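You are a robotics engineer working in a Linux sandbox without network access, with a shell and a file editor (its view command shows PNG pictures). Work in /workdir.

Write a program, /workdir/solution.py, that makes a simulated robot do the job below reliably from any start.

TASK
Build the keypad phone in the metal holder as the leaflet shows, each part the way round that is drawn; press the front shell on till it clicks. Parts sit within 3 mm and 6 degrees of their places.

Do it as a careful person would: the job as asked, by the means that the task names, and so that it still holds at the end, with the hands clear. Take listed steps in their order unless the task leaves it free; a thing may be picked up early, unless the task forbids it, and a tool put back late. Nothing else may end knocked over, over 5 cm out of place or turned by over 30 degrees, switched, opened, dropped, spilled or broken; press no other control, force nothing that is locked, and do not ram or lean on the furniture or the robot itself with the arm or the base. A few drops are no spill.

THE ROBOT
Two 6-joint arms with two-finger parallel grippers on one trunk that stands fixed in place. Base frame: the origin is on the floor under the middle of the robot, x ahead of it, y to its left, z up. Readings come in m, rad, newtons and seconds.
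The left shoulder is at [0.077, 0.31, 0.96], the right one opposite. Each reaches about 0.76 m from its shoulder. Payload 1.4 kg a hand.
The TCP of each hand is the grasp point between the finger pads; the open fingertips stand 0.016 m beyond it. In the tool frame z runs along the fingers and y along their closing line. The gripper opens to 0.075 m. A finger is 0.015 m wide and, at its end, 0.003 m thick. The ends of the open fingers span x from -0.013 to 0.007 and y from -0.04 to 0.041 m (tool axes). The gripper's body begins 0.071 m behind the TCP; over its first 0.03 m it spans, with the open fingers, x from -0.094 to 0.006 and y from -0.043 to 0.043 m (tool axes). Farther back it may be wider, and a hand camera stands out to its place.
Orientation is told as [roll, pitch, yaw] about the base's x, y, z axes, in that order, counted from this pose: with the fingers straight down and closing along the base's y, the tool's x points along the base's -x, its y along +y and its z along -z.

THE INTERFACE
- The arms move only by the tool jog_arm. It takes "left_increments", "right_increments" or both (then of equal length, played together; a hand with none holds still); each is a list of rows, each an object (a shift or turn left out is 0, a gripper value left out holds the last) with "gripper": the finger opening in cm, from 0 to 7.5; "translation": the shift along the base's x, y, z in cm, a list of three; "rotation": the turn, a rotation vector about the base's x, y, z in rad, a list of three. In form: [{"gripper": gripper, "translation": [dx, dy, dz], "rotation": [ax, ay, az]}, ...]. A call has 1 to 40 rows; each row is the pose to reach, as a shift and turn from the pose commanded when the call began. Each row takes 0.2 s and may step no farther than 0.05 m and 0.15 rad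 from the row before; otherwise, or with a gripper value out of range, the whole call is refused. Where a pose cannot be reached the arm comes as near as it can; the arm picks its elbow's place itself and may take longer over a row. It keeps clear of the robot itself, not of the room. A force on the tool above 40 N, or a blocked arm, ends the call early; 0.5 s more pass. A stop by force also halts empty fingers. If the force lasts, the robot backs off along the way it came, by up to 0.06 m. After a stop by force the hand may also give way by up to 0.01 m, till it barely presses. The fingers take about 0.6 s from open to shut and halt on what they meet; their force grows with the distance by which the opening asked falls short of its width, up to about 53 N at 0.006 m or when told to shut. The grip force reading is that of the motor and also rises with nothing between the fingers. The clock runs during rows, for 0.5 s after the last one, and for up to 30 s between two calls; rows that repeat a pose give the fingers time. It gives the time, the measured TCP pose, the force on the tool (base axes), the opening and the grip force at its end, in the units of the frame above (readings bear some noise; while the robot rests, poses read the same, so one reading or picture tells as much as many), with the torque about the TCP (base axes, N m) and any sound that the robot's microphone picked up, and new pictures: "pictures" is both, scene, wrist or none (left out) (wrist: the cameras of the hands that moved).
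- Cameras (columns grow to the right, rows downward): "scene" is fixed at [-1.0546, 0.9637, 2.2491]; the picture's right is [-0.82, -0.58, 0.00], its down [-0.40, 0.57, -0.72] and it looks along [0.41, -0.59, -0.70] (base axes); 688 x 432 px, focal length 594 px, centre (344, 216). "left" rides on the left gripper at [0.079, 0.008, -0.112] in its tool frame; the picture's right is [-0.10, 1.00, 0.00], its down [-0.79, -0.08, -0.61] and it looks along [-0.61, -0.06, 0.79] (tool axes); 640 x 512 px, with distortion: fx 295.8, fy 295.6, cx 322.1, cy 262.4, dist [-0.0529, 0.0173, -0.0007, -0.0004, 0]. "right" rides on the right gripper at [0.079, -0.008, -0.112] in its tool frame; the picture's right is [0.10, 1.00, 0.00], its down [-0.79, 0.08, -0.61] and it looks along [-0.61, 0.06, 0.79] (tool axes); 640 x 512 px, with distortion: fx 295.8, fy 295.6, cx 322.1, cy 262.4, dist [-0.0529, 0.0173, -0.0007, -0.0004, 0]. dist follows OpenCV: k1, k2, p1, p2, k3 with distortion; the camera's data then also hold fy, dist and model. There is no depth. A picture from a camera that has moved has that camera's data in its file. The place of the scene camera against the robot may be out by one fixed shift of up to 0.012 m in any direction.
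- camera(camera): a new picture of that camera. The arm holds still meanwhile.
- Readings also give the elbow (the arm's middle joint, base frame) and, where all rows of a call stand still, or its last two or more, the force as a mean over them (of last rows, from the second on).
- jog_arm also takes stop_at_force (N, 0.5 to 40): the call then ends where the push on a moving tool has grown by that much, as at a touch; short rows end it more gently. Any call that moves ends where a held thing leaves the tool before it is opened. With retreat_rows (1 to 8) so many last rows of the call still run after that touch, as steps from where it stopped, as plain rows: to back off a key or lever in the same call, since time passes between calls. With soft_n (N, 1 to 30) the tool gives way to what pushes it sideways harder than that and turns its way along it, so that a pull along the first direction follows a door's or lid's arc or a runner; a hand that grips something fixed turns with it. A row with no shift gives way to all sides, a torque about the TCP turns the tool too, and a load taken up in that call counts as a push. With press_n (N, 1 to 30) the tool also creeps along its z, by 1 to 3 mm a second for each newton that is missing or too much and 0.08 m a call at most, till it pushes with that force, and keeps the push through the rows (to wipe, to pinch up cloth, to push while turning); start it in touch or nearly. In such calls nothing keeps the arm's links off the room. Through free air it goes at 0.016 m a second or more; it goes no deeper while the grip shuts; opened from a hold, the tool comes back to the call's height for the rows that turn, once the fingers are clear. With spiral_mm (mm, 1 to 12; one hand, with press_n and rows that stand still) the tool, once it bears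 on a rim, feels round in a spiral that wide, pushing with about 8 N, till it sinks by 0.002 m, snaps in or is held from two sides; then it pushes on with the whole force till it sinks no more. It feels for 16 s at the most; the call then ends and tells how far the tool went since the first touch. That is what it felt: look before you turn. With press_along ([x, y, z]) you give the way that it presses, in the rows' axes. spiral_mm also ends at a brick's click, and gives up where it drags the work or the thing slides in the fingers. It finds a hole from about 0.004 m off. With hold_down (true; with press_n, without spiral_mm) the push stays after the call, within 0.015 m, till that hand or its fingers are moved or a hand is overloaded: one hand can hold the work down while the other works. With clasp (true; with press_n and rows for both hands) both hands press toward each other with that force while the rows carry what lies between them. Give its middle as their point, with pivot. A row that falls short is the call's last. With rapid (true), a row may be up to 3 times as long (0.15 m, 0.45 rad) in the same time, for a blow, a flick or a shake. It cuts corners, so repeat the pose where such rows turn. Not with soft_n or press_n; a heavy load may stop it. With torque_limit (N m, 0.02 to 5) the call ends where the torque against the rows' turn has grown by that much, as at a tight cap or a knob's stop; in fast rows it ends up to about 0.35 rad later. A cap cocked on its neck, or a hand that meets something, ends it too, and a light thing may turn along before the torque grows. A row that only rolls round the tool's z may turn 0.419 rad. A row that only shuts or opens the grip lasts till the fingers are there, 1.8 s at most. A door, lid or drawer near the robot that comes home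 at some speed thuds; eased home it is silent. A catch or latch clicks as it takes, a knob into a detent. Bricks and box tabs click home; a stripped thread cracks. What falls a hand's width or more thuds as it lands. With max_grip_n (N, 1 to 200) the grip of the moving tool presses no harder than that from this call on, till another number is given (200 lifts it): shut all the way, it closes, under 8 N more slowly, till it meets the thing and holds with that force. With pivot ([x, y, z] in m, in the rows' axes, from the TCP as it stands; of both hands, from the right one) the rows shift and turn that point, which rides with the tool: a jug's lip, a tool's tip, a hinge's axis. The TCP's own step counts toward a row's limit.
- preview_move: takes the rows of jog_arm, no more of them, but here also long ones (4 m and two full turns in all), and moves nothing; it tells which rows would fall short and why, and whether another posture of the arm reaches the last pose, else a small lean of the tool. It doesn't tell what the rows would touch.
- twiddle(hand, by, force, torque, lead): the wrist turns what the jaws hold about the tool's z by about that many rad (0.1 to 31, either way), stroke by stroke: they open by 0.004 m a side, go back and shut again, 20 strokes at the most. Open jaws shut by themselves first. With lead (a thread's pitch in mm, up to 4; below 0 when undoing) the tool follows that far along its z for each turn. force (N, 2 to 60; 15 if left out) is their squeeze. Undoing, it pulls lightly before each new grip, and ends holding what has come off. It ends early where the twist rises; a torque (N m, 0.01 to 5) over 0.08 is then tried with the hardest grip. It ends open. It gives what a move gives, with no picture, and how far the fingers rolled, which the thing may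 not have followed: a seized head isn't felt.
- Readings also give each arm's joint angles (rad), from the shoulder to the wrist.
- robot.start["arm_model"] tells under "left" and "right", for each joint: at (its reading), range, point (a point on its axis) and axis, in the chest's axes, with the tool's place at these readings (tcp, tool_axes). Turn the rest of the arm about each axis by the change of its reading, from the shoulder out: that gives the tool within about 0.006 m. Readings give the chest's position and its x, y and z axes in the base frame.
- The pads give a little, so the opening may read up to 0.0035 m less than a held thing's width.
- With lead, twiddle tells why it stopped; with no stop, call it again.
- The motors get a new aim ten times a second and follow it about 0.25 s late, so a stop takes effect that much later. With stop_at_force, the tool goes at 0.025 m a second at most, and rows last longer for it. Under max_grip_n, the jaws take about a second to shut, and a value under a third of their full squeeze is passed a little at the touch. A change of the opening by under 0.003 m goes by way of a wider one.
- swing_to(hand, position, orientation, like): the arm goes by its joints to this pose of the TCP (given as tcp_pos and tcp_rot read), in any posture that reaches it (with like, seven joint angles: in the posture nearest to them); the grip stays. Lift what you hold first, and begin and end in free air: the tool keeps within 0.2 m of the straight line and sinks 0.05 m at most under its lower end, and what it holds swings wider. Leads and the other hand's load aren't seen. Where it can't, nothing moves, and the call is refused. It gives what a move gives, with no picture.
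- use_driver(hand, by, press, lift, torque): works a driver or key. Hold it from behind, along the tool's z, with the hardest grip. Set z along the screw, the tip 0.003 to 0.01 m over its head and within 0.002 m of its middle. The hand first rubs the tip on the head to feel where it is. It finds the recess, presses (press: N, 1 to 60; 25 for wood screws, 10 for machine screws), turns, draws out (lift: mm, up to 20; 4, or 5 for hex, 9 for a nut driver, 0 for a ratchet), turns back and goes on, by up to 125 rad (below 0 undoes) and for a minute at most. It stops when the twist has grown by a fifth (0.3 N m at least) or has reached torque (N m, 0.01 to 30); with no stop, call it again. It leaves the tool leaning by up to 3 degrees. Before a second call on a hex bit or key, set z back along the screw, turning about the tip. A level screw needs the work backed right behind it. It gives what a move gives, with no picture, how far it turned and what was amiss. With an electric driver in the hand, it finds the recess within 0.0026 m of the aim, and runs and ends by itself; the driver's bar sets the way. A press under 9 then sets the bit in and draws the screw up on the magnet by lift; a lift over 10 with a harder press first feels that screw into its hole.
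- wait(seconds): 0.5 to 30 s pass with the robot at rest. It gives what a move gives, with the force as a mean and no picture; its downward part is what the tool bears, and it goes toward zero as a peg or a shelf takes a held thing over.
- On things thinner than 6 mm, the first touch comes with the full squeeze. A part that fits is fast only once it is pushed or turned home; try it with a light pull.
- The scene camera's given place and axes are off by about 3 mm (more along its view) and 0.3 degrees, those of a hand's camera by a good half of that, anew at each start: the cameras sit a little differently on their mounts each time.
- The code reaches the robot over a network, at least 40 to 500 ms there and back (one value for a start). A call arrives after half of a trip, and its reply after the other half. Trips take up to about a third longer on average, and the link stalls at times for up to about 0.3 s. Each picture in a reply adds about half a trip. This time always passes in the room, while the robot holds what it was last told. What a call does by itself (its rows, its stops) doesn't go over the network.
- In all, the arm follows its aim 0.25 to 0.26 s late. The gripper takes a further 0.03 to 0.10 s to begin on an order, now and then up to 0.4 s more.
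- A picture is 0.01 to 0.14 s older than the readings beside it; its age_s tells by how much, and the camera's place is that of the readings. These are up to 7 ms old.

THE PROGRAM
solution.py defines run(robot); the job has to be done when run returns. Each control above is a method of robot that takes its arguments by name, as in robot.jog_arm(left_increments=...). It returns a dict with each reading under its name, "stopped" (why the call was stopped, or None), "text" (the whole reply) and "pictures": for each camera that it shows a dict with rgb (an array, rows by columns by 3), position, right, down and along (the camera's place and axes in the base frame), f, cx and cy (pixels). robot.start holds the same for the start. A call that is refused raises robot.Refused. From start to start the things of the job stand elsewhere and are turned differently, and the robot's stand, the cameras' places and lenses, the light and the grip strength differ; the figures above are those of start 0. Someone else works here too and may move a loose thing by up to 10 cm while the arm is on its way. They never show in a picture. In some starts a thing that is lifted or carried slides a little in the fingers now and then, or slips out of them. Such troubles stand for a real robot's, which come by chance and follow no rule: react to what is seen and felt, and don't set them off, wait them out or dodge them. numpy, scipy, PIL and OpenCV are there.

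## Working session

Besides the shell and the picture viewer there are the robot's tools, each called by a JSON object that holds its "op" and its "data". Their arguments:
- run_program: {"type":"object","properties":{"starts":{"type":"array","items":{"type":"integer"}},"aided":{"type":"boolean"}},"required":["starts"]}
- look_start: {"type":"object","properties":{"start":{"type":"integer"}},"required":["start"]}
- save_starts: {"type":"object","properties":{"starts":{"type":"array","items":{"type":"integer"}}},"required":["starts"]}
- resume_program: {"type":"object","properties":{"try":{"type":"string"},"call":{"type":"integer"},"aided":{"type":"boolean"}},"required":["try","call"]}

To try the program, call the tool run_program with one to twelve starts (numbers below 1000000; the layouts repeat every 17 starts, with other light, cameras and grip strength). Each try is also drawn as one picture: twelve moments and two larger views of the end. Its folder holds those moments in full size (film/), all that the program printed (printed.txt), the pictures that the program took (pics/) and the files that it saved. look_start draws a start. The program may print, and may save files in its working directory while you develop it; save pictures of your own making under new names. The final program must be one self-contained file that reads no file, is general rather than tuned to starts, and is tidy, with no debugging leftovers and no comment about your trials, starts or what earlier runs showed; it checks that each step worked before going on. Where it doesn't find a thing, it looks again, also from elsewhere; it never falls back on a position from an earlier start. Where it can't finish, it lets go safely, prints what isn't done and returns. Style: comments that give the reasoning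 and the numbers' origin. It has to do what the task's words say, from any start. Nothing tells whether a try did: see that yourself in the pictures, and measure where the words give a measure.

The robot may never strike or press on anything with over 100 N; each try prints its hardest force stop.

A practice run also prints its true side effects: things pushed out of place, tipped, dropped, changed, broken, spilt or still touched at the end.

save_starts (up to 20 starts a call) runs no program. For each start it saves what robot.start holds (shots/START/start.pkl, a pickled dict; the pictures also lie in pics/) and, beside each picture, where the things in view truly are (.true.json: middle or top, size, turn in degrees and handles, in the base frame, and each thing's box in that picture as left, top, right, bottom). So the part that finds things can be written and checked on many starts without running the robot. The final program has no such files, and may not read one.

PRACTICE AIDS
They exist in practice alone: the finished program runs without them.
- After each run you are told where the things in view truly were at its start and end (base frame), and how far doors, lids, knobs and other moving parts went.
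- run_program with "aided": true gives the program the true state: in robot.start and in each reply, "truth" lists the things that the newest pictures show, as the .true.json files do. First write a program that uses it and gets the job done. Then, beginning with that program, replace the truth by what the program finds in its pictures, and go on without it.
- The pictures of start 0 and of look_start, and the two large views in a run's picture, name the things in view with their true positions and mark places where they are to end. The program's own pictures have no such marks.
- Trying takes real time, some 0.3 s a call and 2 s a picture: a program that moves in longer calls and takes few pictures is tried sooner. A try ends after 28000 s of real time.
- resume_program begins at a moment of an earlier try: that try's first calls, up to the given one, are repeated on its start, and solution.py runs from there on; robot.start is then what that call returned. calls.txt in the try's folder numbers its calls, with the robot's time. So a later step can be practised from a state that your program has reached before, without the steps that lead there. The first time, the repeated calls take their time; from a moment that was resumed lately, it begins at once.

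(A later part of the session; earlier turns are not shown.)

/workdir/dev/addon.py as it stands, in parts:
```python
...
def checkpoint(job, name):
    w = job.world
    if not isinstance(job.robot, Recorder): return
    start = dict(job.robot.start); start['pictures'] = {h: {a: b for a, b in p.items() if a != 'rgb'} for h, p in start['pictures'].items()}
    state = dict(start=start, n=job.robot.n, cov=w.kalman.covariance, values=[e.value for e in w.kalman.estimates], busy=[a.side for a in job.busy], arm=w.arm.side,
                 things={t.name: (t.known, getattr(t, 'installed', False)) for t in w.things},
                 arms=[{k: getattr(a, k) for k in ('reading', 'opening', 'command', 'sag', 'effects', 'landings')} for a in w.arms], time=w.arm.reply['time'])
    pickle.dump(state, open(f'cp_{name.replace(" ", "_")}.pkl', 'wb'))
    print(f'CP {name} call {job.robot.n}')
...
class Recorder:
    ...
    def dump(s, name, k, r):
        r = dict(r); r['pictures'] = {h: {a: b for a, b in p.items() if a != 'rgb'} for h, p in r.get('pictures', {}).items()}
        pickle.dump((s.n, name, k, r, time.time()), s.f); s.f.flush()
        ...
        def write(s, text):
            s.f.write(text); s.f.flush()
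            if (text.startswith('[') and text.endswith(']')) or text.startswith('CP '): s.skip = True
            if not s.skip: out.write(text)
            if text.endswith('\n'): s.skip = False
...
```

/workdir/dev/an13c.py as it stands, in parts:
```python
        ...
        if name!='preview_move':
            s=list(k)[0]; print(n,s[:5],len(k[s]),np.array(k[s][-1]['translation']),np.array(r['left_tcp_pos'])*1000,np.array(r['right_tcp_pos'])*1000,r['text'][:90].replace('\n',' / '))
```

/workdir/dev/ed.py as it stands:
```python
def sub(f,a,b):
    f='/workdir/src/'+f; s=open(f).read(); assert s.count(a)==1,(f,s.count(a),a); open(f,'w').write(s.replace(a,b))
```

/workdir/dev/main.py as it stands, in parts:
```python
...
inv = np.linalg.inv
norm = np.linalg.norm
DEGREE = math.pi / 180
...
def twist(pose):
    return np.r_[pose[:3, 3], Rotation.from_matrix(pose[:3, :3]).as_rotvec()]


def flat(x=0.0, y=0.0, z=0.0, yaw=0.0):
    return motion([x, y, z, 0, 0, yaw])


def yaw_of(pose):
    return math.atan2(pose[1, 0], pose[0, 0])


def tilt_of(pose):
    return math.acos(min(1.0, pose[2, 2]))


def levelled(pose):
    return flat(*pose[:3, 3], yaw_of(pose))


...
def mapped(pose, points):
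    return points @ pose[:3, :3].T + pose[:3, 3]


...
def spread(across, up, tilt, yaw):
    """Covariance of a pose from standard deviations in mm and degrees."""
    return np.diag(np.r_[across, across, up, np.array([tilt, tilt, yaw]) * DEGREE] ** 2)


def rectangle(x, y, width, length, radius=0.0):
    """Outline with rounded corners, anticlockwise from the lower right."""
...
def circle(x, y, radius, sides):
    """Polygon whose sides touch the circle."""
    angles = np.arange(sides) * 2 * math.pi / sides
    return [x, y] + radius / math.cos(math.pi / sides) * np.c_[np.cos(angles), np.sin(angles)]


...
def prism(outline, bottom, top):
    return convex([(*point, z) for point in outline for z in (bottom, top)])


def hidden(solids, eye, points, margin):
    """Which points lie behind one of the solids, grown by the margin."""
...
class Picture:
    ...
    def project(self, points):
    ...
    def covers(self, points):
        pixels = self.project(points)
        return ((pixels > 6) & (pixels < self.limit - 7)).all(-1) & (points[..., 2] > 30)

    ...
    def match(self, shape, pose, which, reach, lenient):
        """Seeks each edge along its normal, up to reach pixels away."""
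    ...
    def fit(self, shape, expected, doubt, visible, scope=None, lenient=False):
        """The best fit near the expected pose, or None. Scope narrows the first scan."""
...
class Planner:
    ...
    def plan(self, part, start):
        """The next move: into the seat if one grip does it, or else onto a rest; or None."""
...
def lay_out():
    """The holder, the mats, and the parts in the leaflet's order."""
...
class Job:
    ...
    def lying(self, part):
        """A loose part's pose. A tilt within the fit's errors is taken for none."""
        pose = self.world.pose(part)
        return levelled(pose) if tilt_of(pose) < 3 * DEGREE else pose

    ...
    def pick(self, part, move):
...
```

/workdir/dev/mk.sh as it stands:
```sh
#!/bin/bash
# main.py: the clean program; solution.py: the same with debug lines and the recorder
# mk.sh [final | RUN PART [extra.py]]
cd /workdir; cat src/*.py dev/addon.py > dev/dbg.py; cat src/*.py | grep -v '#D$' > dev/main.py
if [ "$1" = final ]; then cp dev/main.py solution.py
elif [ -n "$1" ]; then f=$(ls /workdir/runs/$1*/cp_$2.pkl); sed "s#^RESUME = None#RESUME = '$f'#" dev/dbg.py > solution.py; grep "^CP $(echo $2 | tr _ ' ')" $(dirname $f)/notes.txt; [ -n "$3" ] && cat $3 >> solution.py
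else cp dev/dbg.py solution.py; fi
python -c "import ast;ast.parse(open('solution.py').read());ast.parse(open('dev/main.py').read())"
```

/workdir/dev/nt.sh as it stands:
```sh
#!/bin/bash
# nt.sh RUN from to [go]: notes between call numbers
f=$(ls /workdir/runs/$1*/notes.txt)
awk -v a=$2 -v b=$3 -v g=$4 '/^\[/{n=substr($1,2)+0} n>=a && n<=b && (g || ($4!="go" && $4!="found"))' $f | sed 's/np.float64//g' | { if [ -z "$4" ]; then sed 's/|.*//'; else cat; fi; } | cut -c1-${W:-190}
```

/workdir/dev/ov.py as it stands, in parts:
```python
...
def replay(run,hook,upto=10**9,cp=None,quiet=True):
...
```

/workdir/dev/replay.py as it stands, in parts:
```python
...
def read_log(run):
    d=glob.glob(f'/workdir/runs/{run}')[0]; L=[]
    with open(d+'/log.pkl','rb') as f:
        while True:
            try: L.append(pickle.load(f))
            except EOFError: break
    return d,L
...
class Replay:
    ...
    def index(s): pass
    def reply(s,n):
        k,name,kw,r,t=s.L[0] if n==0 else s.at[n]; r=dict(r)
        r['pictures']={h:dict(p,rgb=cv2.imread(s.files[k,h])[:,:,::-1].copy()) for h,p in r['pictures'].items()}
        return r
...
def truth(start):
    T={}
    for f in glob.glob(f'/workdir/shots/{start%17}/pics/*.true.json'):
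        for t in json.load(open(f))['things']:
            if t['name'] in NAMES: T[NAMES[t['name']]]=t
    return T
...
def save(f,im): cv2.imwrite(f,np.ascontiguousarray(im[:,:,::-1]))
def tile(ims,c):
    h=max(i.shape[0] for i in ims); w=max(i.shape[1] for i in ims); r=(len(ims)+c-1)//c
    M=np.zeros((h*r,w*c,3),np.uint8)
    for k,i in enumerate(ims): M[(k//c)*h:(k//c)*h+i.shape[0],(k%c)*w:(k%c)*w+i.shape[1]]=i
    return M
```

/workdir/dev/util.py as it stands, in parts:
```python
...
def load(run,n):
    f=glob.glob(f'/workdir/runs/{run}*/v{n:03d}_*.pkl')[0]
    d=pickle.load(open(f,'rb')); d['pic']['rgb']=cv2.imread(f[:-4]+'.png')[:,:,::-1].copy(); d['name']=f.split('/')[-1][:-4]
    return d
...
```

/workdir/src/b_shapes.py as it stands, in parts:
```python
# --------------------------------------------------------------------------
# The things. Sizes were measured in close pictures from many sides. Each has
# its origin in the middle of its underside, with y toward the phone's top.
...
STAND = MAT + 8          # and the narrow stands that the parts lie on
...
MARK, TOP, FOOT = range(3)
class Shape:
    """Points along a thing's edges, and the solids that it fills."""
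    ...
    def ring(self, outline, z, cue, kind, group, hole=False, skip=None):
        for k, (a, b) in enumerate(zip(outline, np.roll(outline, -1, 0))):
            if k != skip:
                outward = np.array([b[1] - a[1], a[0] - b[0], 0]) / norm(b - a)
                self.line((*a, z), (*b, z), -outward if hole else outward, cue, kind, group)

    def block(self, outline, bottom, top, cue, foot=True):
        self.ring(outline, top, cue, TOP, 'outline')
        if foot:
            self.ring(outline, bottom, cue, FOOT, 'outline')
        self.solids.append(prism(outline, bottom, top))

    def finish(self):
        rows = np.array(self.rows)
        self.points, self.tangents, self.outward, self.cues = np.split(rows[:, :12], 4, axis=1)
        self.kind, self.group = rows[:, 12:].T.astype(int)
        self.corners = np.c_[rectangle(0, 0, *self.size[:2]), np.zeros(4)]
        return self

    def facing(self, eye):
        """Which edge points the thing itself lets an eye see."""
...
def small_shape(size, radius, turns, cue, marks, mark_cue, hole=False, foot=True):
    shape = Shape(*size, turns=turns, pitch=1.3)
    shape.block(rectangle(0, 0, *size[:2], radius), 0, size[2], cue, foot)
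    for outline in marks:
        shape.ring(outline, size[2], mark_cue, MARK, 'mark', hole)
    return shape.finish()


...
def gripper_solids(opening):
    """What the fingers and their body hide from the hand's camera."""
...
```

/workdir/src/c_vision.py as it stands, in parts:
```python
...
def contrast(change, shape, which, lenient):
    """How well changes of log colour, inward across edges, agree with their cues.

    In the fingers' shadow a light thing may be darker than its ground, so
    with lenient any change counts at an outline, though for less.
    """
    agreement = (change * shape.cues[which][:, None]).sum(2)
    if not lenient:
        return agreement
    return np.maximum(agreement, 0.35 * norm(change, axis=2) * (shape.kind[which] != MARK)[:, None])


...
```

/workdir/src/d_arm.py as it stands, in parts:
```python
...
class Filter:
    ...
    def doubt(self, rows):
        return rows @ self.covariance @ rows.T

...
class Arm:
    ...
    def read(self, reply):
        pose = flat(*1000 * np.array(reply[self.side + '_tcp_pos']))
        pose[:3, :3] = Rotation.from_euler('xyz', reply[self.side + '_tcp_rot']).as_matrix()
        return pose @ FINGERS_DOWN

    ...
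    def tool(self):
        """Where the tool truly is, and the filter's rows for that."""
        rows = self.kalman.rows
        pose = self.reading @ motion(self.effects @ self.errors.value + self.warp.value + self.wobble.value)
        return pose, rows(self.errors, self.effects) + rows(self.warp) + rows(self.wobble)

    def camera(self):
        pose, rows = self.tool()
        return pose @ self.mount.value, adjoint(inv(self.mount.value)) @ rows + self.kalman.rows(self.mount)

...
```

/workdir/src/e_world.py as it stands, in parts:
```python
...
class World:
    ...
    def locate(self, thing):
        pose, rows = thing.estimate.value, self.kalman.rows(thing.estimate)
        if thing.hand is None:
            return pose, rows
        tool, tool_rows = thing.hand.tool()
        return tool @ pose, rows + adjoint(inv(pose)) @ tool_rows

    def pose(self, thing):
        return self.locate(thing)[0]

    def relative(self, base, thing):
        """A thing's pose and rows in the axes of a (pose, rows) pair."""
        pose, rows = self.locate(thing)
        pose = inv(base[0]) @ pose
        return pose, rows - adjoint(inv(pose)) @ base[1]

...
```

View /tmp/a.png

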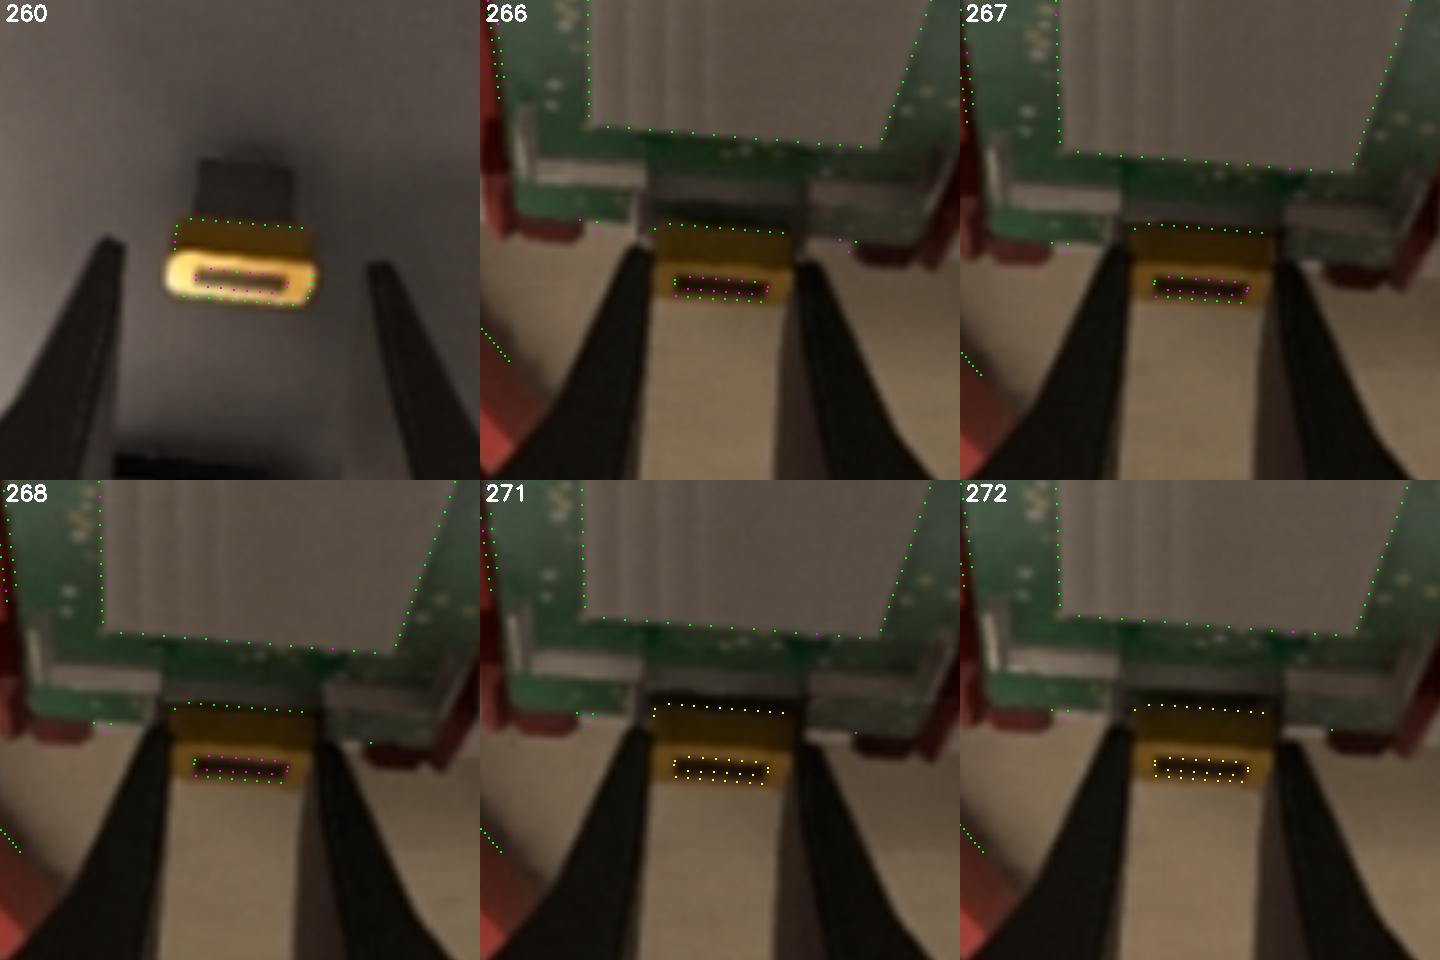

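```bash
cd /workdir/dev; cat > t_z.py <<'EOF'
"""t_z.py RUN..: height of parts before the grasp, and in-hand doubt"""
import sys; from ov import *
for run in sys.argv[1:]:
    o=World.hand_over; 
    def ho(w,thing,hand):
        if hand:
            mat=thing.home[0]; p,rows=w.relative(w.locate(mat),thing); sd=np.sqrt(np.diag(w.kalman.doubt(rows)))
            q,rows=w.relative(hand.tool(),thing); d=w.kalman.doubt(rows)[:3,:3]
            print(f'{thing.name:12s} z on mat {p[2,3]-12:6.2f} sd {sd[2]:.2f} tilt {twist(levelled(p)@np.eye(4))[5]*0+tilt_of(p)/DEGREE:.1f} from home',(p-thing.home[1])[:2,3],'sd in tool',np.sqrt(np.diag(d)),file=sys.stderr)
        o(w,thing,hand)
    World.hand_over=ho
    print(run,file=sys.stderr); replay(run,lambda j,n:None); World.hand_over=o
EOF
(time python t_z.py 015_start19) 2>&1 > /tmp/z1.txt | cat > /tmp/z1e.txt & python t_z.py 015_start63 2>&1; wait; cat /tmp/z1e.txt
```

```text
015_start63
diverged at 26: {'left_increments', 'max_grip_n'} vs {'left_increments'}
015_start19
rear shell   z on mat   1.80 sd 0.22 tilt 2.1 from home [108.51 115.66] sd in tool [0.22 0.25 0.29]
battery      z on mat   0.40 sd 0.22 tilt 0.2 from home [0.05 0.09] sd in tool [0.21 0.26 0.33]
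torch        z on mat   0.01 sd 0.11 tilt 1.0 from home [-0.05  0.32] sd in tool [0.2  0.29 0.28]
loudspeaker  z on mat   0.16 sd 0.09 tilt 0.3 from home [0.17 0.05] sd in tool [0.2  0.29 0.28]
motor        z on mat   0.14 sd 0.09 tilt 0.8 from home [0.08 0.06] sd in tool [0.21 0.31 0.3 ]
motor        z on mat   0.41 sd 0.34 tilt 0.7 from home [1.72 0.92] sd in tool [0.23 0.55 0.42]
motor        z on mat   0.65 sd 0.47 tilt 0.6 from home [ 1.35 -0.02] sd in tool [0.22 0.6  0.52]
rear camera  z on mat   0.07 sd 0.08 tilt 1.2 from home [0.06 0.04] sd in tool [0.32 0.2  0.29]
main board   z on mat  -0.10 sd 0.14 tilt 0.0 from home [ 0.03 -0.18] sd in tool [0.2  0.23 0.24]
earpiece     z on mat  -0.18 sd 0.21 tilt 3.4 from home [-0.26  0.28] sd in tool [0.2  0.28 0.32]
display      z on mat   0.14 sd 0.13 tilt 0.1 from home [-0.01  0.08] sd in tool [0.27 0.19 0.29]
display      z on mat   0.19 sd 0.22 tilt 0.2 from home [0.81 0.66] sd in tool [0.18 0.28 0.31]
keypad       z on mat   0.19 sd 0.08 tilt 0.6 from home [0.11 0.04] sd in tool [0.18 0.25 0.26]
front shell  z on mat  -7.95 sd 0.07 tilt 0.2 from home [ 2.99 -0.02] sd in tool [0.19 0.22 0.22]

real	1m16.259s
user	1m49.623s
sys	0m0.535s
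```

```bash
cd /workdir/dev; cat > t_col.py <<'EOF'
"""t_col.py RUN: collects pictures with camera poses and part poses -> /tmp/col_RUN.pkl"""
import sys; from ov import *
run=sys.argv[1]; out=[]
def hook(job,n):
    w=job.world; cam=w.arm.camera()[0]
    out.append(dict(n=n,file=job.robot.files[n,w.arm.side],data={k:v for k,v in w.arm.reply['pictures'][w.arm.side].items() if k!='rgb'},cam=cam,mount=w.arm.mount.value,opening=w.arm.opening,
        things={t.name:(w.pose(t),t.hand is not None,getattr(t,'installed',False),t.fit.share if t.fit else 0) for t in w.things if t.known}))
for cp in sys.argv[2:] or [None]:
    replay(run,hook,cp=cp)
out=list({o['n']:o for o in out}.values())
pickle.dump(out,open(f'/tmp/col_{run}.pkl','wb')); print(len(out),out[-1]['n'])
EOF
python t_col.py 015_start19 & python t_col.py 015_start63 rear_shell battery torch loudspeaker motor rear_camera main_board earpiece; wait
cat > t_crop.py <<'EOF'
import sys; from replay import *; from dbg import *
name=sys.argv[1]; C=[]
for run in sys.argv[2:]:
    for o in pickle.load(open(f'/tmp/col_{run}.pkl','rb')):
        if name in o['things']:
            p,held,inst,sh=o['things'][name]; q=inv(o['cam'])@p
            if sh>0 and not held: C.append((norm(q[:3,3]),o,q,run))
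C.sort(key=lambda c:c[0]); pick=[]
for c in C:
    d=inv(c[2])[:3,3]; d/=norm(d)
    if all(norm(d-e)>0.22 for e,_ in pick): pick.append((d,c))
ims=[]
for d,(dist,o,q,run) in pick[:12]:
    rgb=cv2.imread(o['file'])[:,:,::-1]; pic=Picture(dict(o['data'],rgb=rgb)); u=pic.project(q[:3,3][None]+q[:3,2]*3)[0].round().astype(int); h=int(13*296/dist)+1
    im=np.pad(rgb,((h,h),(h,h),(0,0)))[u[1]:u[1]+2*h,u[0]:u[0]+2*h]; im=cv2.resize(im,(330,330),interpolation=cv2.INTER_CUBIC); cv2.putText(im,f'{run[-2:]}/{o["n"]} {dist:.0f}mm {np.degrees(np.arccos(d[2])):.0f}deg',(3,16),0,.5,(255,255,255),1); ims.append(im)
save('/tmp/a.png',tile(ims,4))
EOF
python t_crop.py earpiece 015_start19 015_start63
```

```text
215 334
resumed 0.0 60.4 [-119.7  -28.9   76.8]
log ends
resumed 0.0 127.8 [-59.6 125.5 161.9]
log ends
resumed 0.0 190.8 [-34.4 127.  160.5]
log ends
resumed 0.0 251.5 [-107.3  125.4  160.1]
log ends
resumed 0.0 305.0 [-73.3 124.9 160.2]
log ends
resumed 0.0 395.6 [-90.4 134.1 160.8]
log ends
resumed 0.0 466.4 [-90.9 116.6 160.6]
log ends
resumed 0.0 718.8 [-58.9 125.9 153.5]
log ends
177 278
```

View /tmp/a.png

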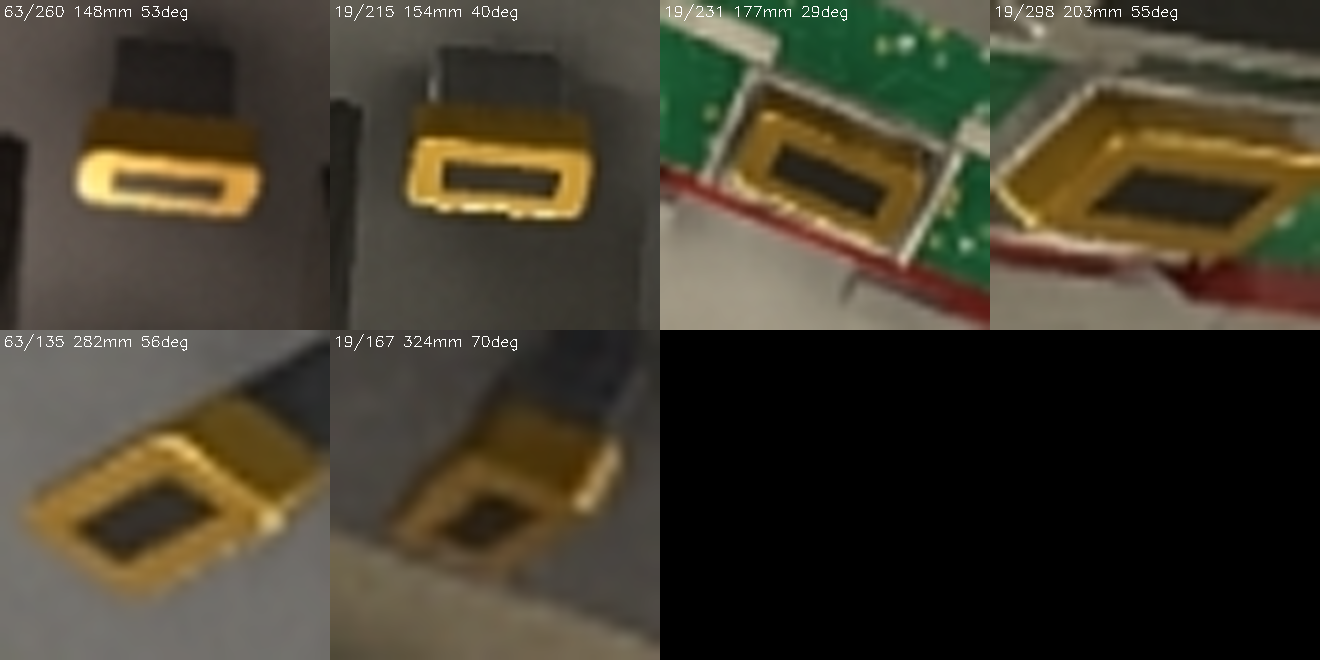

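```bash
cd /workdir/dev; python - <<'EOF'
from replay import *
T=truth(12)
for k,t in T.items(): print(k,{a:b for a,b in t.items() if a not in('name','box','centre')})
EOF
cat > t_model.py <<'EOF'
"""t_model.py PART RUN..: fits a small part's model to all views of it on its stand"""
import sys; from replay import *; from dbg import *; import dbg
from scipy.optimize import least_squares
name=sys.argv[1]
SPEC={'earpiece':(dict(w=13.5,l=6.6,top=4.55,foot=0,mw=9,ml=3.05,mz=4.9),0.0,0,'yellow','yellow',True),
 'rear camera':(dict(w=11.6,l=11.6,top=6.7,foot=0,mw=7.05,ml=7.05,mz=6.9),0,0,'yellow','yellow',True),
 'torch':(dict(w=15.75,l=7.95,top=6.5,foot=0,mw=4.9,ml=4.9,mz=6.7,mx=4),0,0,'light','yellow',False),
 'loudspeaker':(dict(w=23.5,l=12.5,top=6.6,foot=0,mw=18.7,ml=8.35,mz=6.8),2.5,4,'dark','light',False),
 'motor':(dict(w=11.4,top=6.6,mw=7,mz=6.8),0,0,'light','blue',False)}
P0,rad,mrad,cue,mcue,hole=SPEC[name]; keys=list(P0)
class S(Shape):
    def line(s,a,b,*r):
        n=len(s.rows); Shape.line(s,a,b,*r); s.__dict__.setdefault('segs',[]).append((a,b)); s.__dict__.setdefault('sid',[]).extend([len(s.segs)-1]*(len(s.rows)-n))
def build(p):
    s=S(p['w'],p.get('l',p['w']),p['top'],pitch=1.0)
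    if name=='motor': s.ring(circle(0,0,p['w']/2,24),p['top'],cue,TOP,'outline'); s.ring(circle(0,0,p['mw']/2,16),p['mz'],mcue,MARK,'mark')
    else:
        o=rectangle(0,0,p['w'],p['l'],rad); s.ring(o,p['top'],cue,TOP,'outline'); s.ring(o,p['foot'],cue,FOOT,'outline')
        for x in ((-p['mx'],p['mx']) if 'mx' in p else (0,)): s.ring(rectangle(x,0,p['mw'],p['ml'],min(mrad,p['ml']/2-.05)),p['mz'],mcue,MARK,'mark',hole)
    return s.finish()
F=[];poses=[]
for run in sys.argv[2:]:
    fs=[]
    for o in pickle.load(open(f'/tmp/col_{run}.pkl','rb')):
        if name in o['things']:
            p,held,inst,sh=o['things'][name]
            if held: break
            if sh>0 and norm((inv(o['cam'])@p)[:3,3])<260: fs.append(o); last=p
    if fs:
        poses.append(flat(*last[:2,3],STAND,yaw_of(last)))
        for o in fs: F.append((len(poses)-1,o,Picture(dict(o['data'],rgb=cv2.imread(o['file'])[:,:,::-1]))))
x=np.r_[[P0[k] for k in keys],np.zeros(3*len(poses)+2*len(F))]; K=len(keys); x0=x.copy()
def pose_in(x,i):
    r,o,pic=F[i]; d=x[K+3*r:K+3*r+3]; e=x[K+3*len(poses)+2*i:][:2]
    return flat(e[0],e[1])@inv(o['cam'])@poses[r]@flat(d[0],d[1],0,d[2]/10)
for reach in (2.5,2,1.5,1.5):
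    s=build(dict(zip(keys,x))); M=[]
    for i,(r,o,pic) in enumerate(F):
        q=pose_in(x,i); pts=mapped(q,s.points); sh=s.facing(inv(q)[:3,3])&pic.covers(pts)&~hidden(gripper_solids(o['opening']),o['mount'][:3,3],mapped(o['mount'],pts),1.5)
        w,t,st=pic.match(s,q,np.flatnonzero(sh),reach,False) if sh.sum()>3 else (np.zeros(0,int),np.zeros((0,2)),np.zeros(0)); M.append((np.array(s.sid)[w],t,st,s.kind[w],sh.sum()))
    def res(x,split=False):
        segs=np.array(build(dict(zip(keys,x))).segs,float); out=[]
        for i,(sid,t,st,kind,_) in enumerate(M):
            ab=F[i][2].project(mapped(pose_in(x,i),segs[sid].reshape(-1,3))).reshape(-1,2,2); d=ab[:,1]-ab[:,0]; d/=norm(d,axis=1,keepdims=True); e=t-ab[:,0]
            out.append((d[:,0]*e[:,1]-d[:,1]*e[:,0])*np.sqrt(st))
        if split: return out
        return np.r_[np.concatenate(out),x[K+3*len(poses):]*0.4/0.12,(x[:K]-x0[:K])*0.4/1.0]
    x=least_squares(res,x,loss='soft_l1',f_scale=0.4).x
r=np.concatenate(res(x,True))
print(name,len(F),'views',{k:round(v,2) for k,v in zip(keys,x.tolist())},'rms',np.sqrt((r**2).mean()).round(2),'matched',round(len(r)/sum(m[4] for m in M),2))
EOF
for p in earpiece "rear camera" torch loudspeaker motor; do python t_model.py "$p" 015_start19 & python t_model.py "$p" 015_start63; wait; done
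```

```text
rear shell {'size': [0.052, 0.122, 0.012], 'yaw': -51.0, 'tilt': 0, 'foot_top_z': [0.754, 0.766]}
battery {'size': [0.036, 0.052, 0.007], 'yaw': 90.0, 'tilt': 0, 'foot_top_z': [0.752, 0.759]}
loudspeaker {'size': [0.024, 0.013, 0.007], 'yaw': 0.0, 'tilt': 0, 'foot_top_z': [0.752, 0.759]}
rear camera {'size': [0.012, 0.012, 0.007], 'yaw': -90.0, 'tilt': 0, 'foot_top_z': [0.752, 0.759]}
motor {'size': [0.012, 0.012, 0.007], 'yaw': -90.0, 'tilt': 0, 'foot_top_z': [0.752, 0.759]}
torch {'size': [0.016, 0.008, 0.007], 'yaw': 0.0, 'tilt': 0, 'foot_top_z': [0.752, 0.759]}
main board {'size': [0.041, 0.111, 0.003], 'yaw': -90.0, 'tilt': 0, 'foot_top_z': [0.752, 0.755]}
display {'size': [0.035, 0.043, 0.005], 'yaw': 90.0, 'tilt': 0, 'foot_top_z': [0.752, 0.757]}
earpiece {'size': [0.014, 0.007, 0.005], 'yaw': -90.0, 'tilt': 0, 'foot_top_z': [0.752, 0.757]}
keypad {'size': [0.036, 0.046, 0.008], 'yaw': -90.0, 'tilt': 0, 'foot_top_z': [0.752, 0.76]}
front shell {'size': [0.052, 0.122, 0.013], 'yaw': 103.0, 'tilt': 4, 'foot_top_z': [0.74, 0.758]}
earpiece 4 views {'w': 13.42, 'l': 6.64, 'top': 5.27, 'foot': 0.58, 'mw': 8.93, 'ml': 5.16, 'mz': 4.11} rms 0.26 matched 0.81
earpiece 5 views {'w': 13.31, 'l': 6.37, 'top': 5.16, 'foot': -0.02, 'mw': 8.92, 'ml': 3.09, 'mz': 4.59} rms 0.24 matched 0.76
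rear camera 36 views {'w': 11.85, 'l': 11.61, 'top': 7.31, 'foot': 0.69, 'mw': 7.06, 'ml': 7.0, 'mz': 7.4} rms 0.24 matched 0.94
rear camera 53 views {'w': 11.93, 'l': 11.94, 'top': 5.81, 'foot': -0.56, 'mw': 7.17, 'ml': 7.1, 'mz': 6.18} rms 0.27 matched 0.95
torch 14 views {'w': 16.08, 'l': 8.0, 'top': 6.33, 'foot': -0.01, 'mw': 5.06, 'ml': 5.11, 'mz': 6.53, 'mx': 4.04} rms 0.21 matched 0.9
torch 26 views {'w': 16.05, 'l': 8.03, 'top': 6.45, 'foot': 0.12, 'mw': 4.94, 'ml': 5.72, 'mz': 6.84, 'mx': 4.02} rms 0.26 matched 0.81
loudspeaker 15 views {'w': 23.75, 'l': 12.86, 'top': 6.86, 'foot': 0.68, 'mw': 18.63, 'ml': 8.18, 'mz': 7.14} rms 0.28 matched 0.97
loudspeaker 15 views {'w': 24.1, 'l': 15.29, 'top': 5.43, 'foot': 1.59, 'mw': 18.36, 'ml': 10.66, 'mz': 5.43} rms 0.47 matched 0.83
motor 11 views {'w': 2.83, 'top': 6.7, 'mw': 3.29, 'mz': 7.9} rms 0.33 matched 0.06
motor 14 views {'w': 10.35, 'top': 3.84, 'mw': 6.51, 'mz': 5.64} rms 0.23 matched 0.02
```

```bash
cd /workdir; ls runs | tail -3; ls /tmp/col_*; grep -n "def small_shape" -A32 src/b_shapes.py
```

```text
014_start46
015_start19
015_start63
/tmp/col_015_start19.pkl
/tmp/col_015_start63.pkl
170:def small_shape(size, radius, turns, cue, marks, mark_cue, hole=False, foot=True):
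171-    shape = Shape(*size, turns=turns, pitch=1.3)
172-    shape.block(rectangle(0, 0, *size[:2], radius), 0, size[2], cue, foot)
173-    for outline in marks:
174-        shape.ring(outline, size[2], mark_cue, MARK, 'mark', hole)
175-    return shape.finish()
176-
177-
178-def speaker_shape():
179-    return small_shape((23.5, 12.5, 6.6), 2.5, 2, 'dark', [rectangle(0, 0, 18.7, 8.35, 4)], 'light')
180-
181-
182-def torch_shape():
183-    lamps = [rectangle(x, 0, 4.9, 4.9) for x in (-4, 4)]
184-    return small_shape((15.75, 7.95, 6.5), 0, 2, 'light', lamps, 'yellow')
185-
186-
187-def lens_shape():
188-    return small_shape((11.6, 11.6, 6.7), 0, 4, 'yellow', [rectangle(0, 0, 7.05, 7.05)], 'yellow', True)
189-
190-
191-def motor_shape():
192-    return small_shape((11.4, 11.4, 6.6), 5.6, 4, 'light', [circle(0, 0, 3.5, 12)], 'blue', foot=False)
193-
194-
195-def earpiece_shape():
196-    return small_shape((13.5, 6.6, 4.55), 0, 2, 'yellow', [rectangle(0, 0, 9, 3.05)], 'yellow', True)
197-
198-
199-# A finger is a blade. Its edge on the camera's side runs along the tool's z to
200-# this corner; its flat end is 13 mm wide and 2.7 mm thick, and from there it
201-# widens by 0.7 and thickens by 0.16 mm for each mm (fitted to its silhouette).
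202-# It touches a floor 1.3 mm sooner than the silhouette says.
```

```bash
cd /workdir/dev; cat > t_held.py <<'EOF'
"""t_held.py PART RUN.. : refits the held (or, with ALL=1, every close) view of a part with the current shapes"""
import sys,os; from replay import *; from dbg import *
name=sys.argv[1]; part=[p for p in lay_out()[2] if p.name==name][0]; s=part.shape; ims=[]; step=int(os.environ.get('STEP',1)); rows=[]
for run in sys.argv[2:]:
    for o in pickle.load(open(f'/tmp/col_{run}.pkl','rb')):
        if name not in o['things']: continue
        p,held,inst,sh=o['things'][name]; q=inv(o['cam'])@p
        if norm(q[:3,3])>190 or (not held and not os.environ.get('ALL')): continue
        pic=Picture(dict(o['data'],rgb=cv2.imread(o['file'])[:,:,::-1]))
        def visible(q):
            pts=mapped(q,s.points); v=s.facing(inv(q)[:3,3])&pic.covers(pts); pts*=1-2/norm(pts,axis=1,keepdims=True)
            return np.flatnonzero(v&~hidden(gripper_solids(o['opening']),o['mount'][:3,3],mapped(o['mount'],pts),1.5))
        f=pic.fit(s,q,spread(.5,.5,1.5,1),visible,lenient=held)
        if f is None: print(run,o['n'],'none'); rows.append((0,0))
        else: rows.append((f.share,len(f.found))); q=f.pose
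        u=pic.project(q[:3,3][None]+q[:3,2]*3)[0].round().astype(int); h=int(max(11,norm(s.size[:2])*.62)*296/norm(q[:3,3]))+1; k=240/(2*h)
        im=np.pad(pic.rgb,((h,h),(h,h),(0,0)))[u[1]:u[1]+2*h,u[0]:u[0]+2*h]; im=cv2.resize(np.clip(255*(im/255)**.7,0,255).astype(np.uint8),(240,240),interpolation=cv2.INTER_CUBIC)
        for i in visible(q):
            v=np.round((pic.project(mapped(q,s.points[i:i+1]))[0]-u+h+.5)*k-.5).astype(int); cv2.circle(im,tuple(v.tolist()),1,(0,255,0) if f and i in f.found else (255,0,255),-1)
        cv2.putText(im,f'{run[-2:]}/{o["n"]} {sh:.2f}>{rows[-1][0]:.2f}',(3,14),0,.45,(255,255,255),1); ims.append((rows[-1][0],im))
R=np.array(rows); print(name,len(R),'share min/10%/median',np.percentile(R[:,0],[0,10,50]),'found',np.percentile(R[:,1],[0,10,50]))
ims.sort(key=lambda t:t[0]); N=int(os.environ.get('N',10)); sel=[ims[int(i)][1] for i in np.unique((np.linspace(0,1,N)**2*(len(ims)-1)).round())]
save(os.environ.get('O','/tmp/a.png'),tile(sel,5))
EOF
cd /workdir; cat > /tmp/e2.py <<'EOF'
import sys; sys.path.insert(0,'/workdir/dev')
s=open('/workdir/src/b_shapes.py').read()
a=s.index('def small_shape'); b=s.index('# A finger is a blade')
s=s[:a]+'''def small_shape(size, radius, turns, cue, marks, mark_cue, hole=False, foot=True):
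    """Its edges are rounded, so its outline lies 0.2 mm within its size."""
    shape = Shape(*size, turns=turns, pitch=1.2)
    shape.block(rectangle(0, 0, size[0] - 0.4, size[1] - 0.4, radius), 0.2, size[2] - 0.2, cue, foot)
    for outline in marks:
        shape.ring(outline, size[2] + 0.1, mark_cue, MARK, 'mark', hole)
    return shape.finish()


def speaker_shape():
    return small_shape((24, 13, 6.8), 2.5, 2, 'dark', [rectangle(0, 0, 18.7, 8.3, 4)], 'light')


def torch_shape():
    lamps = [rectangle(x, 0, 4.95, 4.95) for x in (-4, 4)]
    return small_shape((16.2, 8.3, 6.7), 0, 2, 'light', lamps, 'yellow')


def lens_shape():
    return small_shape((12, 12, 6.8), 0, 4, 'yellow', [rectangle(0, 0, 7.05, 7.05)], 'yellow', True)


def motor_shape():
    shape = Shape(12, 12, 6.8, turns=4)          # its side is a mirror and shows no edge
    shape.ring(circle(0, 0, 5.7, 24), 6.6, 'light', MARK, 'outline')
    shape.ring(circle(0, 0, 3.5, 20), 6.9, 'blue', MARK, 'mark')
    shape.solids = [prism(circle(0, 0, 6, 12), 0, 6.8)]
    return shape.finish()


def earpiece_shape():
    return small_shape((14, 7, 4.8), 0, 2, 'yellow', [rectangle(0, 0, 9, 3.05)], 'yellow', True)


'''+s[b:]
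s=s.replace("def small_shape(size, radius, turns, cue, marks, mark_cue, hole=False, foot=True):","def small_shape(size, radius, turns, cue, marks, mark_cue, hole=False):").replace("size[2] - 0.2, cue, foot)","size[2] - 0.2, cue)")
open('/workdir/src/b_shapes.py','w').write(s)
from ed import sub
sub('c_vision.py',"0.35 * norm(change, axis=2) * (shape.kind[which] != MARK)[:, None])","0.35 * norm(change, axis=2) * (shape.group[which] == 0)[:, None])")
EOF
python /tmp/e2.py; bash dev/mk.sh; cd dev; O=/tmp/m1.png python t_held.py motor 015_start19 015_start63 & O=/tmp/m2.png python t_held.py earpiece 015_start19 015_start63; wait; python -c "
import cv2,numpy as np
cv2.imwrite('/tmp/a.png',np.vstack([cv2.imread(f'/tmp/m{i}.png') for i in (1,2)]))"
```

```text
earpiece 21 share min/10%/median [0.39 0.55 0.69] found [14. 21. 25.]
motor 31 share min/10%/median [0.06 0.17 0.71] found [ 2.  5. 22.]
```

View /tmp/a.png

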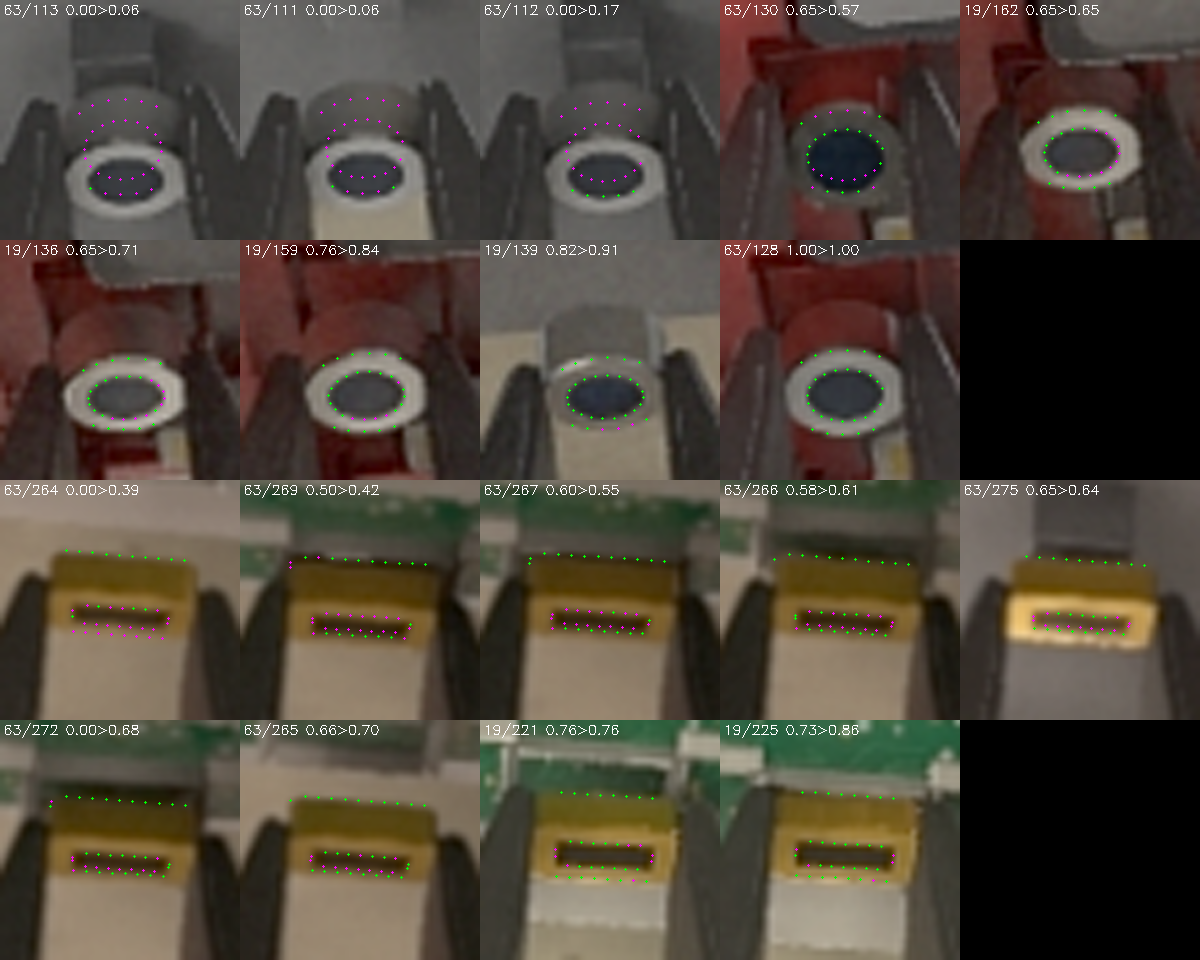

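```bash
cd /workdir/dev; bash nt.sh 015_start63 102 119 go | cut -c1-170; python - <<'EOF'
from replay import *; from dbg import *
C={o['n']:o for o in pickle.load(open('/tmp/col_015_start63.pkl','rb'))}; ims=[]
for n in sorted(C):
    if 104<=n<=118:
        im=cv2.imread(C[n]['file'])[:,:,::-1][230:350,250:370]; im=cv2.resize(np.clip(255*(im/255)**.7,0,255).astype(np.uint8),(300,300),interpolation=cv2.INTER_CUBIC); cv2.putText(im,str(n),(3,16),0,.5,(255,255,255),1); ims.append(im)
save('/tmp/a.png',tile(ims,5))
d,L=read_log('015_start63')
for l in L:
    if 105<=l[0]<=112: r=l[3]; print(l[0],r['left_tcp_pos'],r['left_ft_force'],r['left_grip_width'],r['left_finger_force'],r['stopped'])
EOF
```

```text
[102 305s l] PLAN motor left lean 10 tip 2.9 width 11.4 gaps (4.5, 4.5) to rear shell 0 yaw 0 cost 0.9 | holder:0.99/1 front :0.96/1 rear s:0.97/1 main b:0.84/0 left m:1.
[103 313s l] go [-1.68  0.95 -0.12] | holder:1.00/0 front :1.00/1 left m:0.94/1 rear c:0.92/4 motor:0.95/0
[104 317s l] go [-0.57 -1.38 -2.52] | front :0.99/0 left m:1.00/0 rear c:0.96/1 motor:1.00/0
[105 321s l] go [ 1.2  -0.29  1.87] | front :0.97/1 left m:0.98/0 rear c:0.94/1 motor:1.00/0
[105 321s l] hover [1.33 0.23 8.54] | front :0.97/1 left m:0.98/0 rear c:0.94/1 motor:1.00/0
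[106 324s l] go [0.94 0.97 0.58] | front :0.96/0 left m:0.98/1 rear c:1.00/1 motor:1.00/0
[106 324s l] down [0.79 1.18 0.56] | front :0.96/0 left m:0.98/1 rear c:1.00/1 motor:1.00/0
[107 327s l] go [-0.   -0.74  0.44] | front :0.96/0 left m:0.96/1 rear c:0.98/1 motor:1.00/0
[107 327s l] down [0.17 0.45 0.43] | front :0.96/0 left m:0.96/1 rear c:0.98/1 motor:1.00/0
[109 330s l] shut 10.9 11.4 16.1 | front :0.96/0 left m:0.96/1 rear c:0.98/1 motor:1.00/0
Trying again: the motor is not to be seen in the fingers.
[111 335s l] go [-0.31 -0.27  1.03] | front :0.98/0 left m:0.96/0 rear c:0.90/1
[112 338s l] go [-1.26 -0.08 -0.36] | front :0.98/1 left m:0.96/0 rear c:0.96/0
[113 341s l] go [0.3  0.79 0.08] | front :0.98/0 left m:1.00/0 rear c:1.00/1
[118 346s l] PLAN motor left lean 15 tip 2.9 width 11.4 gaps (4.5, 4.5) to rear shell 0 yaw 0 cost 1.1 | front :0.99/1 left m:0.89/1 rear c:0.85/1 motor:1.00/2
[119 351s l] go [-0.31  1.11 -0.32] | holder:0.96/0 front :1.00/0 left m:0.92/0 rear c:0.92/3 motor:0.95/0
105 [0.5047, 0.2894, 0.7833] [1.1, 0.5, 0.3] 0.021 0.0 None
106 [0.5045, 0.2907, 0.7751] [-0.3, 0.3, 0.3] 0.021 0.0 None
107 [0.5036, 0.2893, 0.775] [-0.3, 1.4, 0.2] 0.021 0.1 None
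108 [0.5037, 0.2899, 0.7752] [-1.3, 0.4, 0.0] 0.021 0.0 None
109 [0.5042, 0.2895, 0.7748] [0.4, 0.9, 0.5] 0.0109 16.1 None
110 [0.5023, 0.2892, 0.7976] [3.0, 0.8, -0.8] 0.0109 15.8 None
111 [0.5041, 0.289, 0.7908] [-1.1, -0.2, 1.3] 0.0109 15.6 None
112 [0.5029, 0.2893, 0.779] [-0.7, 0.4, -0.1] 0.0109 15.9 None
```

View /tmp/a.png

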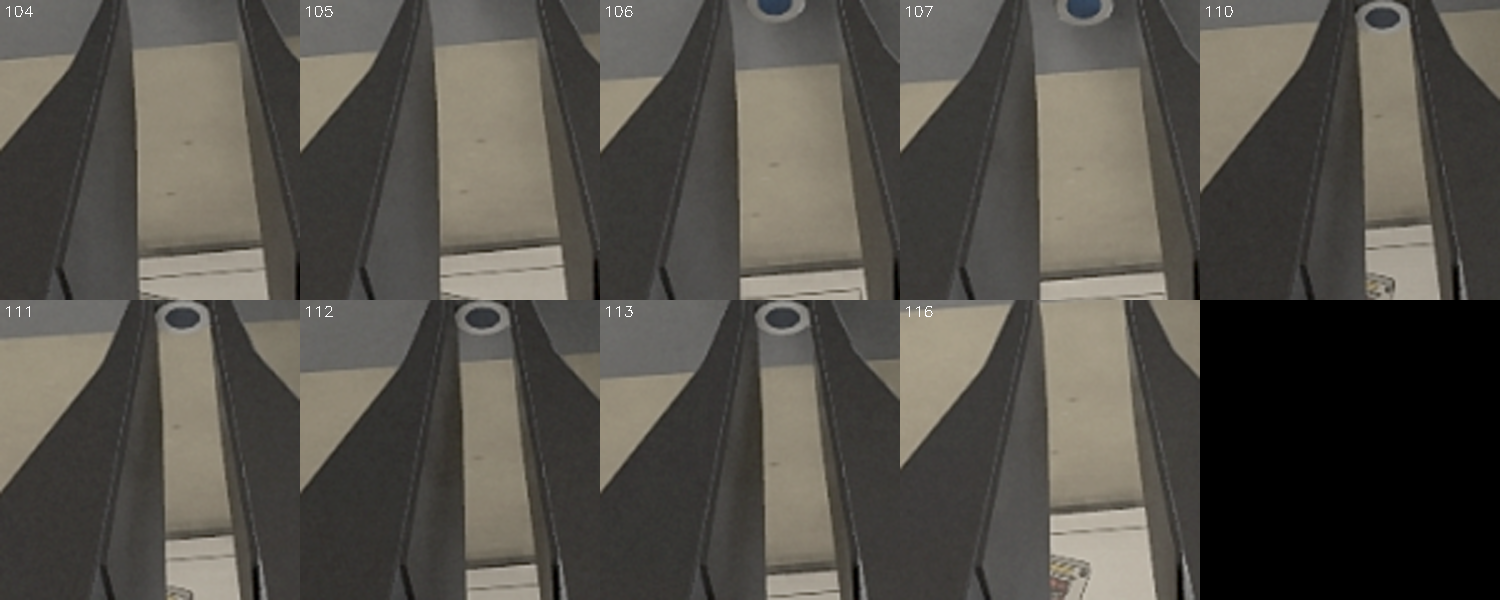

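```bash
cd /workdir/dev; python - <<'EOF'
from replay import *
import glob
std=('time','left_','right_','left j','right j','chest')
for run in sorted(glob.glob('/workdir/runs/01[0-5]*')):
    d,L=read_log(run.split('/')[-1])
    for i,l in enumerate(L):
        extra=[x for x in l[3].get('text','').split('\n') if x and not x.startswith(std)]
        if extra and l[1]!='preview_move': print(d[-11:],l[0],extra,[ (m[0],m[3]['left_tcp_pos'][2],m[3]['right_tcp_pos'][2]) for m in L[i-2:i+1] if 'left_tcp_pos' in m[3]])
EOF
grep -h slid ../runs/01*/notes.txt | cut -c1-120; grep -B3 -A6 "left the tool" ../runs/013_start26/notes.txt | cut -c1-150
```

```text
013_start26 8 ['left hand out of reach, approached as far as the arm can: row 7 (row 7: joint 4 at its end (1 is at the shoulder); short by 0.008 m and 0.0 rad)'] [(8, 0.8797, 0.9188)]
013_start26 126 ['stopped in row 5 (right hand): the held thing left the tool; the commanded pose is now the measured one'] [(124, 0.9071, 0.7709), (125, 0.9071, 0.7703), (126, 0.9071, 0.7772)]
013_start26 245 ["right hand out of reach, approached as far as the arm can: row 8 (row 8: the arm can't take that pose from this posture; short by 0.01 m and 0.0 rad)"] [(245, 0.907, 0.9158)]
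013_start29 343 ["right hand out of reach, approached as far as the arm can: row 8 (row 8: the arm can't take that pose from this posture; short by 0.027 m and 0.0 rad)"] [(343, 0.9175, 0.8952)]
015_start19 308 ['heard: snap'] [(306, 0.9189, 0.7891), (307, 0.9189, 0.7891), (308, 0.9189, 0.7798)]
[31 104s r] slid [ 2.05 -0.36  1.29 -0.02 -0.04  0.01] | holder:0.97/2 front :0.93/2 rear s:0.88/3 main b:0.87/0 left m:
[252 555s l] slid [-0.32  0.19  1.34 -0.   -0.01  0.  ] | holder:1.00/0 left m:1.00/2 batter:0.95/0 rear c:0.96/0
[117 354s r] slid [ 2.27  0.2   1.43  0.01  0.01 -0.  ] | holder:0.87/2 front :0.83/3 rear s:0.65/2 left m:0.89/0 batter
[157 518s l] slid [ 0.55 -0.01  0.78  0.01  0.05 -0.  ] | holder:0.99/1 front :0.91/1 rear s:0.95/0 left m:1.00/0 right 
[264 753s r] slid [ 2.78 -0.    0.12 -0.   -0.15  0.  ] | holder:1.00/2 front :0.89/1 rear s:0.83/1 main b:0.96/3 left m
[271 777s r] slid [ 3.09 -0.04  0.49 -0.01 -0.19  0.01] | holder:0.97/1 front :0.85/0 rear s:0.75/3 main b:0.95/1 left m
[124 423s r] hover [1.94 0.5  4.74] [2.12 4.74] [0.13 0.17 0.16] | holder:0.89/4 front :0.84/2 rear s:0.89/0 left m:1.00/0 right :1.00/0
[125 427s r] go [-1.07 -0.47 -1.27] | holder:0.94/1 front :0.84/0 rear s:0.91/0 left m:1.00/0 right :1.00/0
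[125 427s r] hover [ 0.49 -1.12  4.23] [1.26 4.23] [0.13 0.16 0.16] | holder:0.94/1 front :0.84/0 rear s:0.91/0 left m:1.00/0 right :1.00/0
Trying again: stopped in row 5 (right hand): the held thing left the tool; the commanded pose is now the measured one.
[127 433s r] go [-0.17 -0.   -3.17] | holder:1.00/0 front :0.84/1 main b:0.85/0 left m:1.00/0 right :1.00/0 keypad:0.64/0
[128 437s r] go [1.4  1.21 0.36] | holder:1.00/1 front :0.87/1 main b:0.84/0 left m:0.95/0 right :1.00/0 keypad:0.65/0
[129 440s r] go [-0.83  0.   -0.79] | holder:0.99/0 front :0.84/1 main b:0.87/0 left m:1.00/0 right :1.00/0 keypad:0.67/0
[133 444s r] PLAN rear shell right lean 30 tip 0.6 width 52.0 gaps (4.5, 4.5) to holder 0 yaw 0 cost 1.4 | holder:1.00/0 front :0.87/1 main b:0.87/0 l
[134 449s r] go [-0.97 -0.02 -0.47] | holder:0.88/1 front :0.90/0 main b:0.86/0 left m:1.00/0 right :0.96/0
[134 449s r] found rear shell [510.85 -17.34 750.35] -90.0 0.8 {'outline': np.float64(0.9591836734693877), 'rim': np.float64(0.9545454545454546), 'poc
```

```bash
cd /workdir; cat > dev/x_pull.py <<'EOF'

def _pull(self, front):
    move = self.planner.plan(front, self.lying(front))
    self.pick(front, move)
    print('lifted', move.arm.reply['right_ft_force'])
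    self.withdraw = lambda: None
Job.snap = _pull
EOF
bash dev/mk.sh 015_start19 press dev/x_pull.py
```

```text
CP press call 313
```

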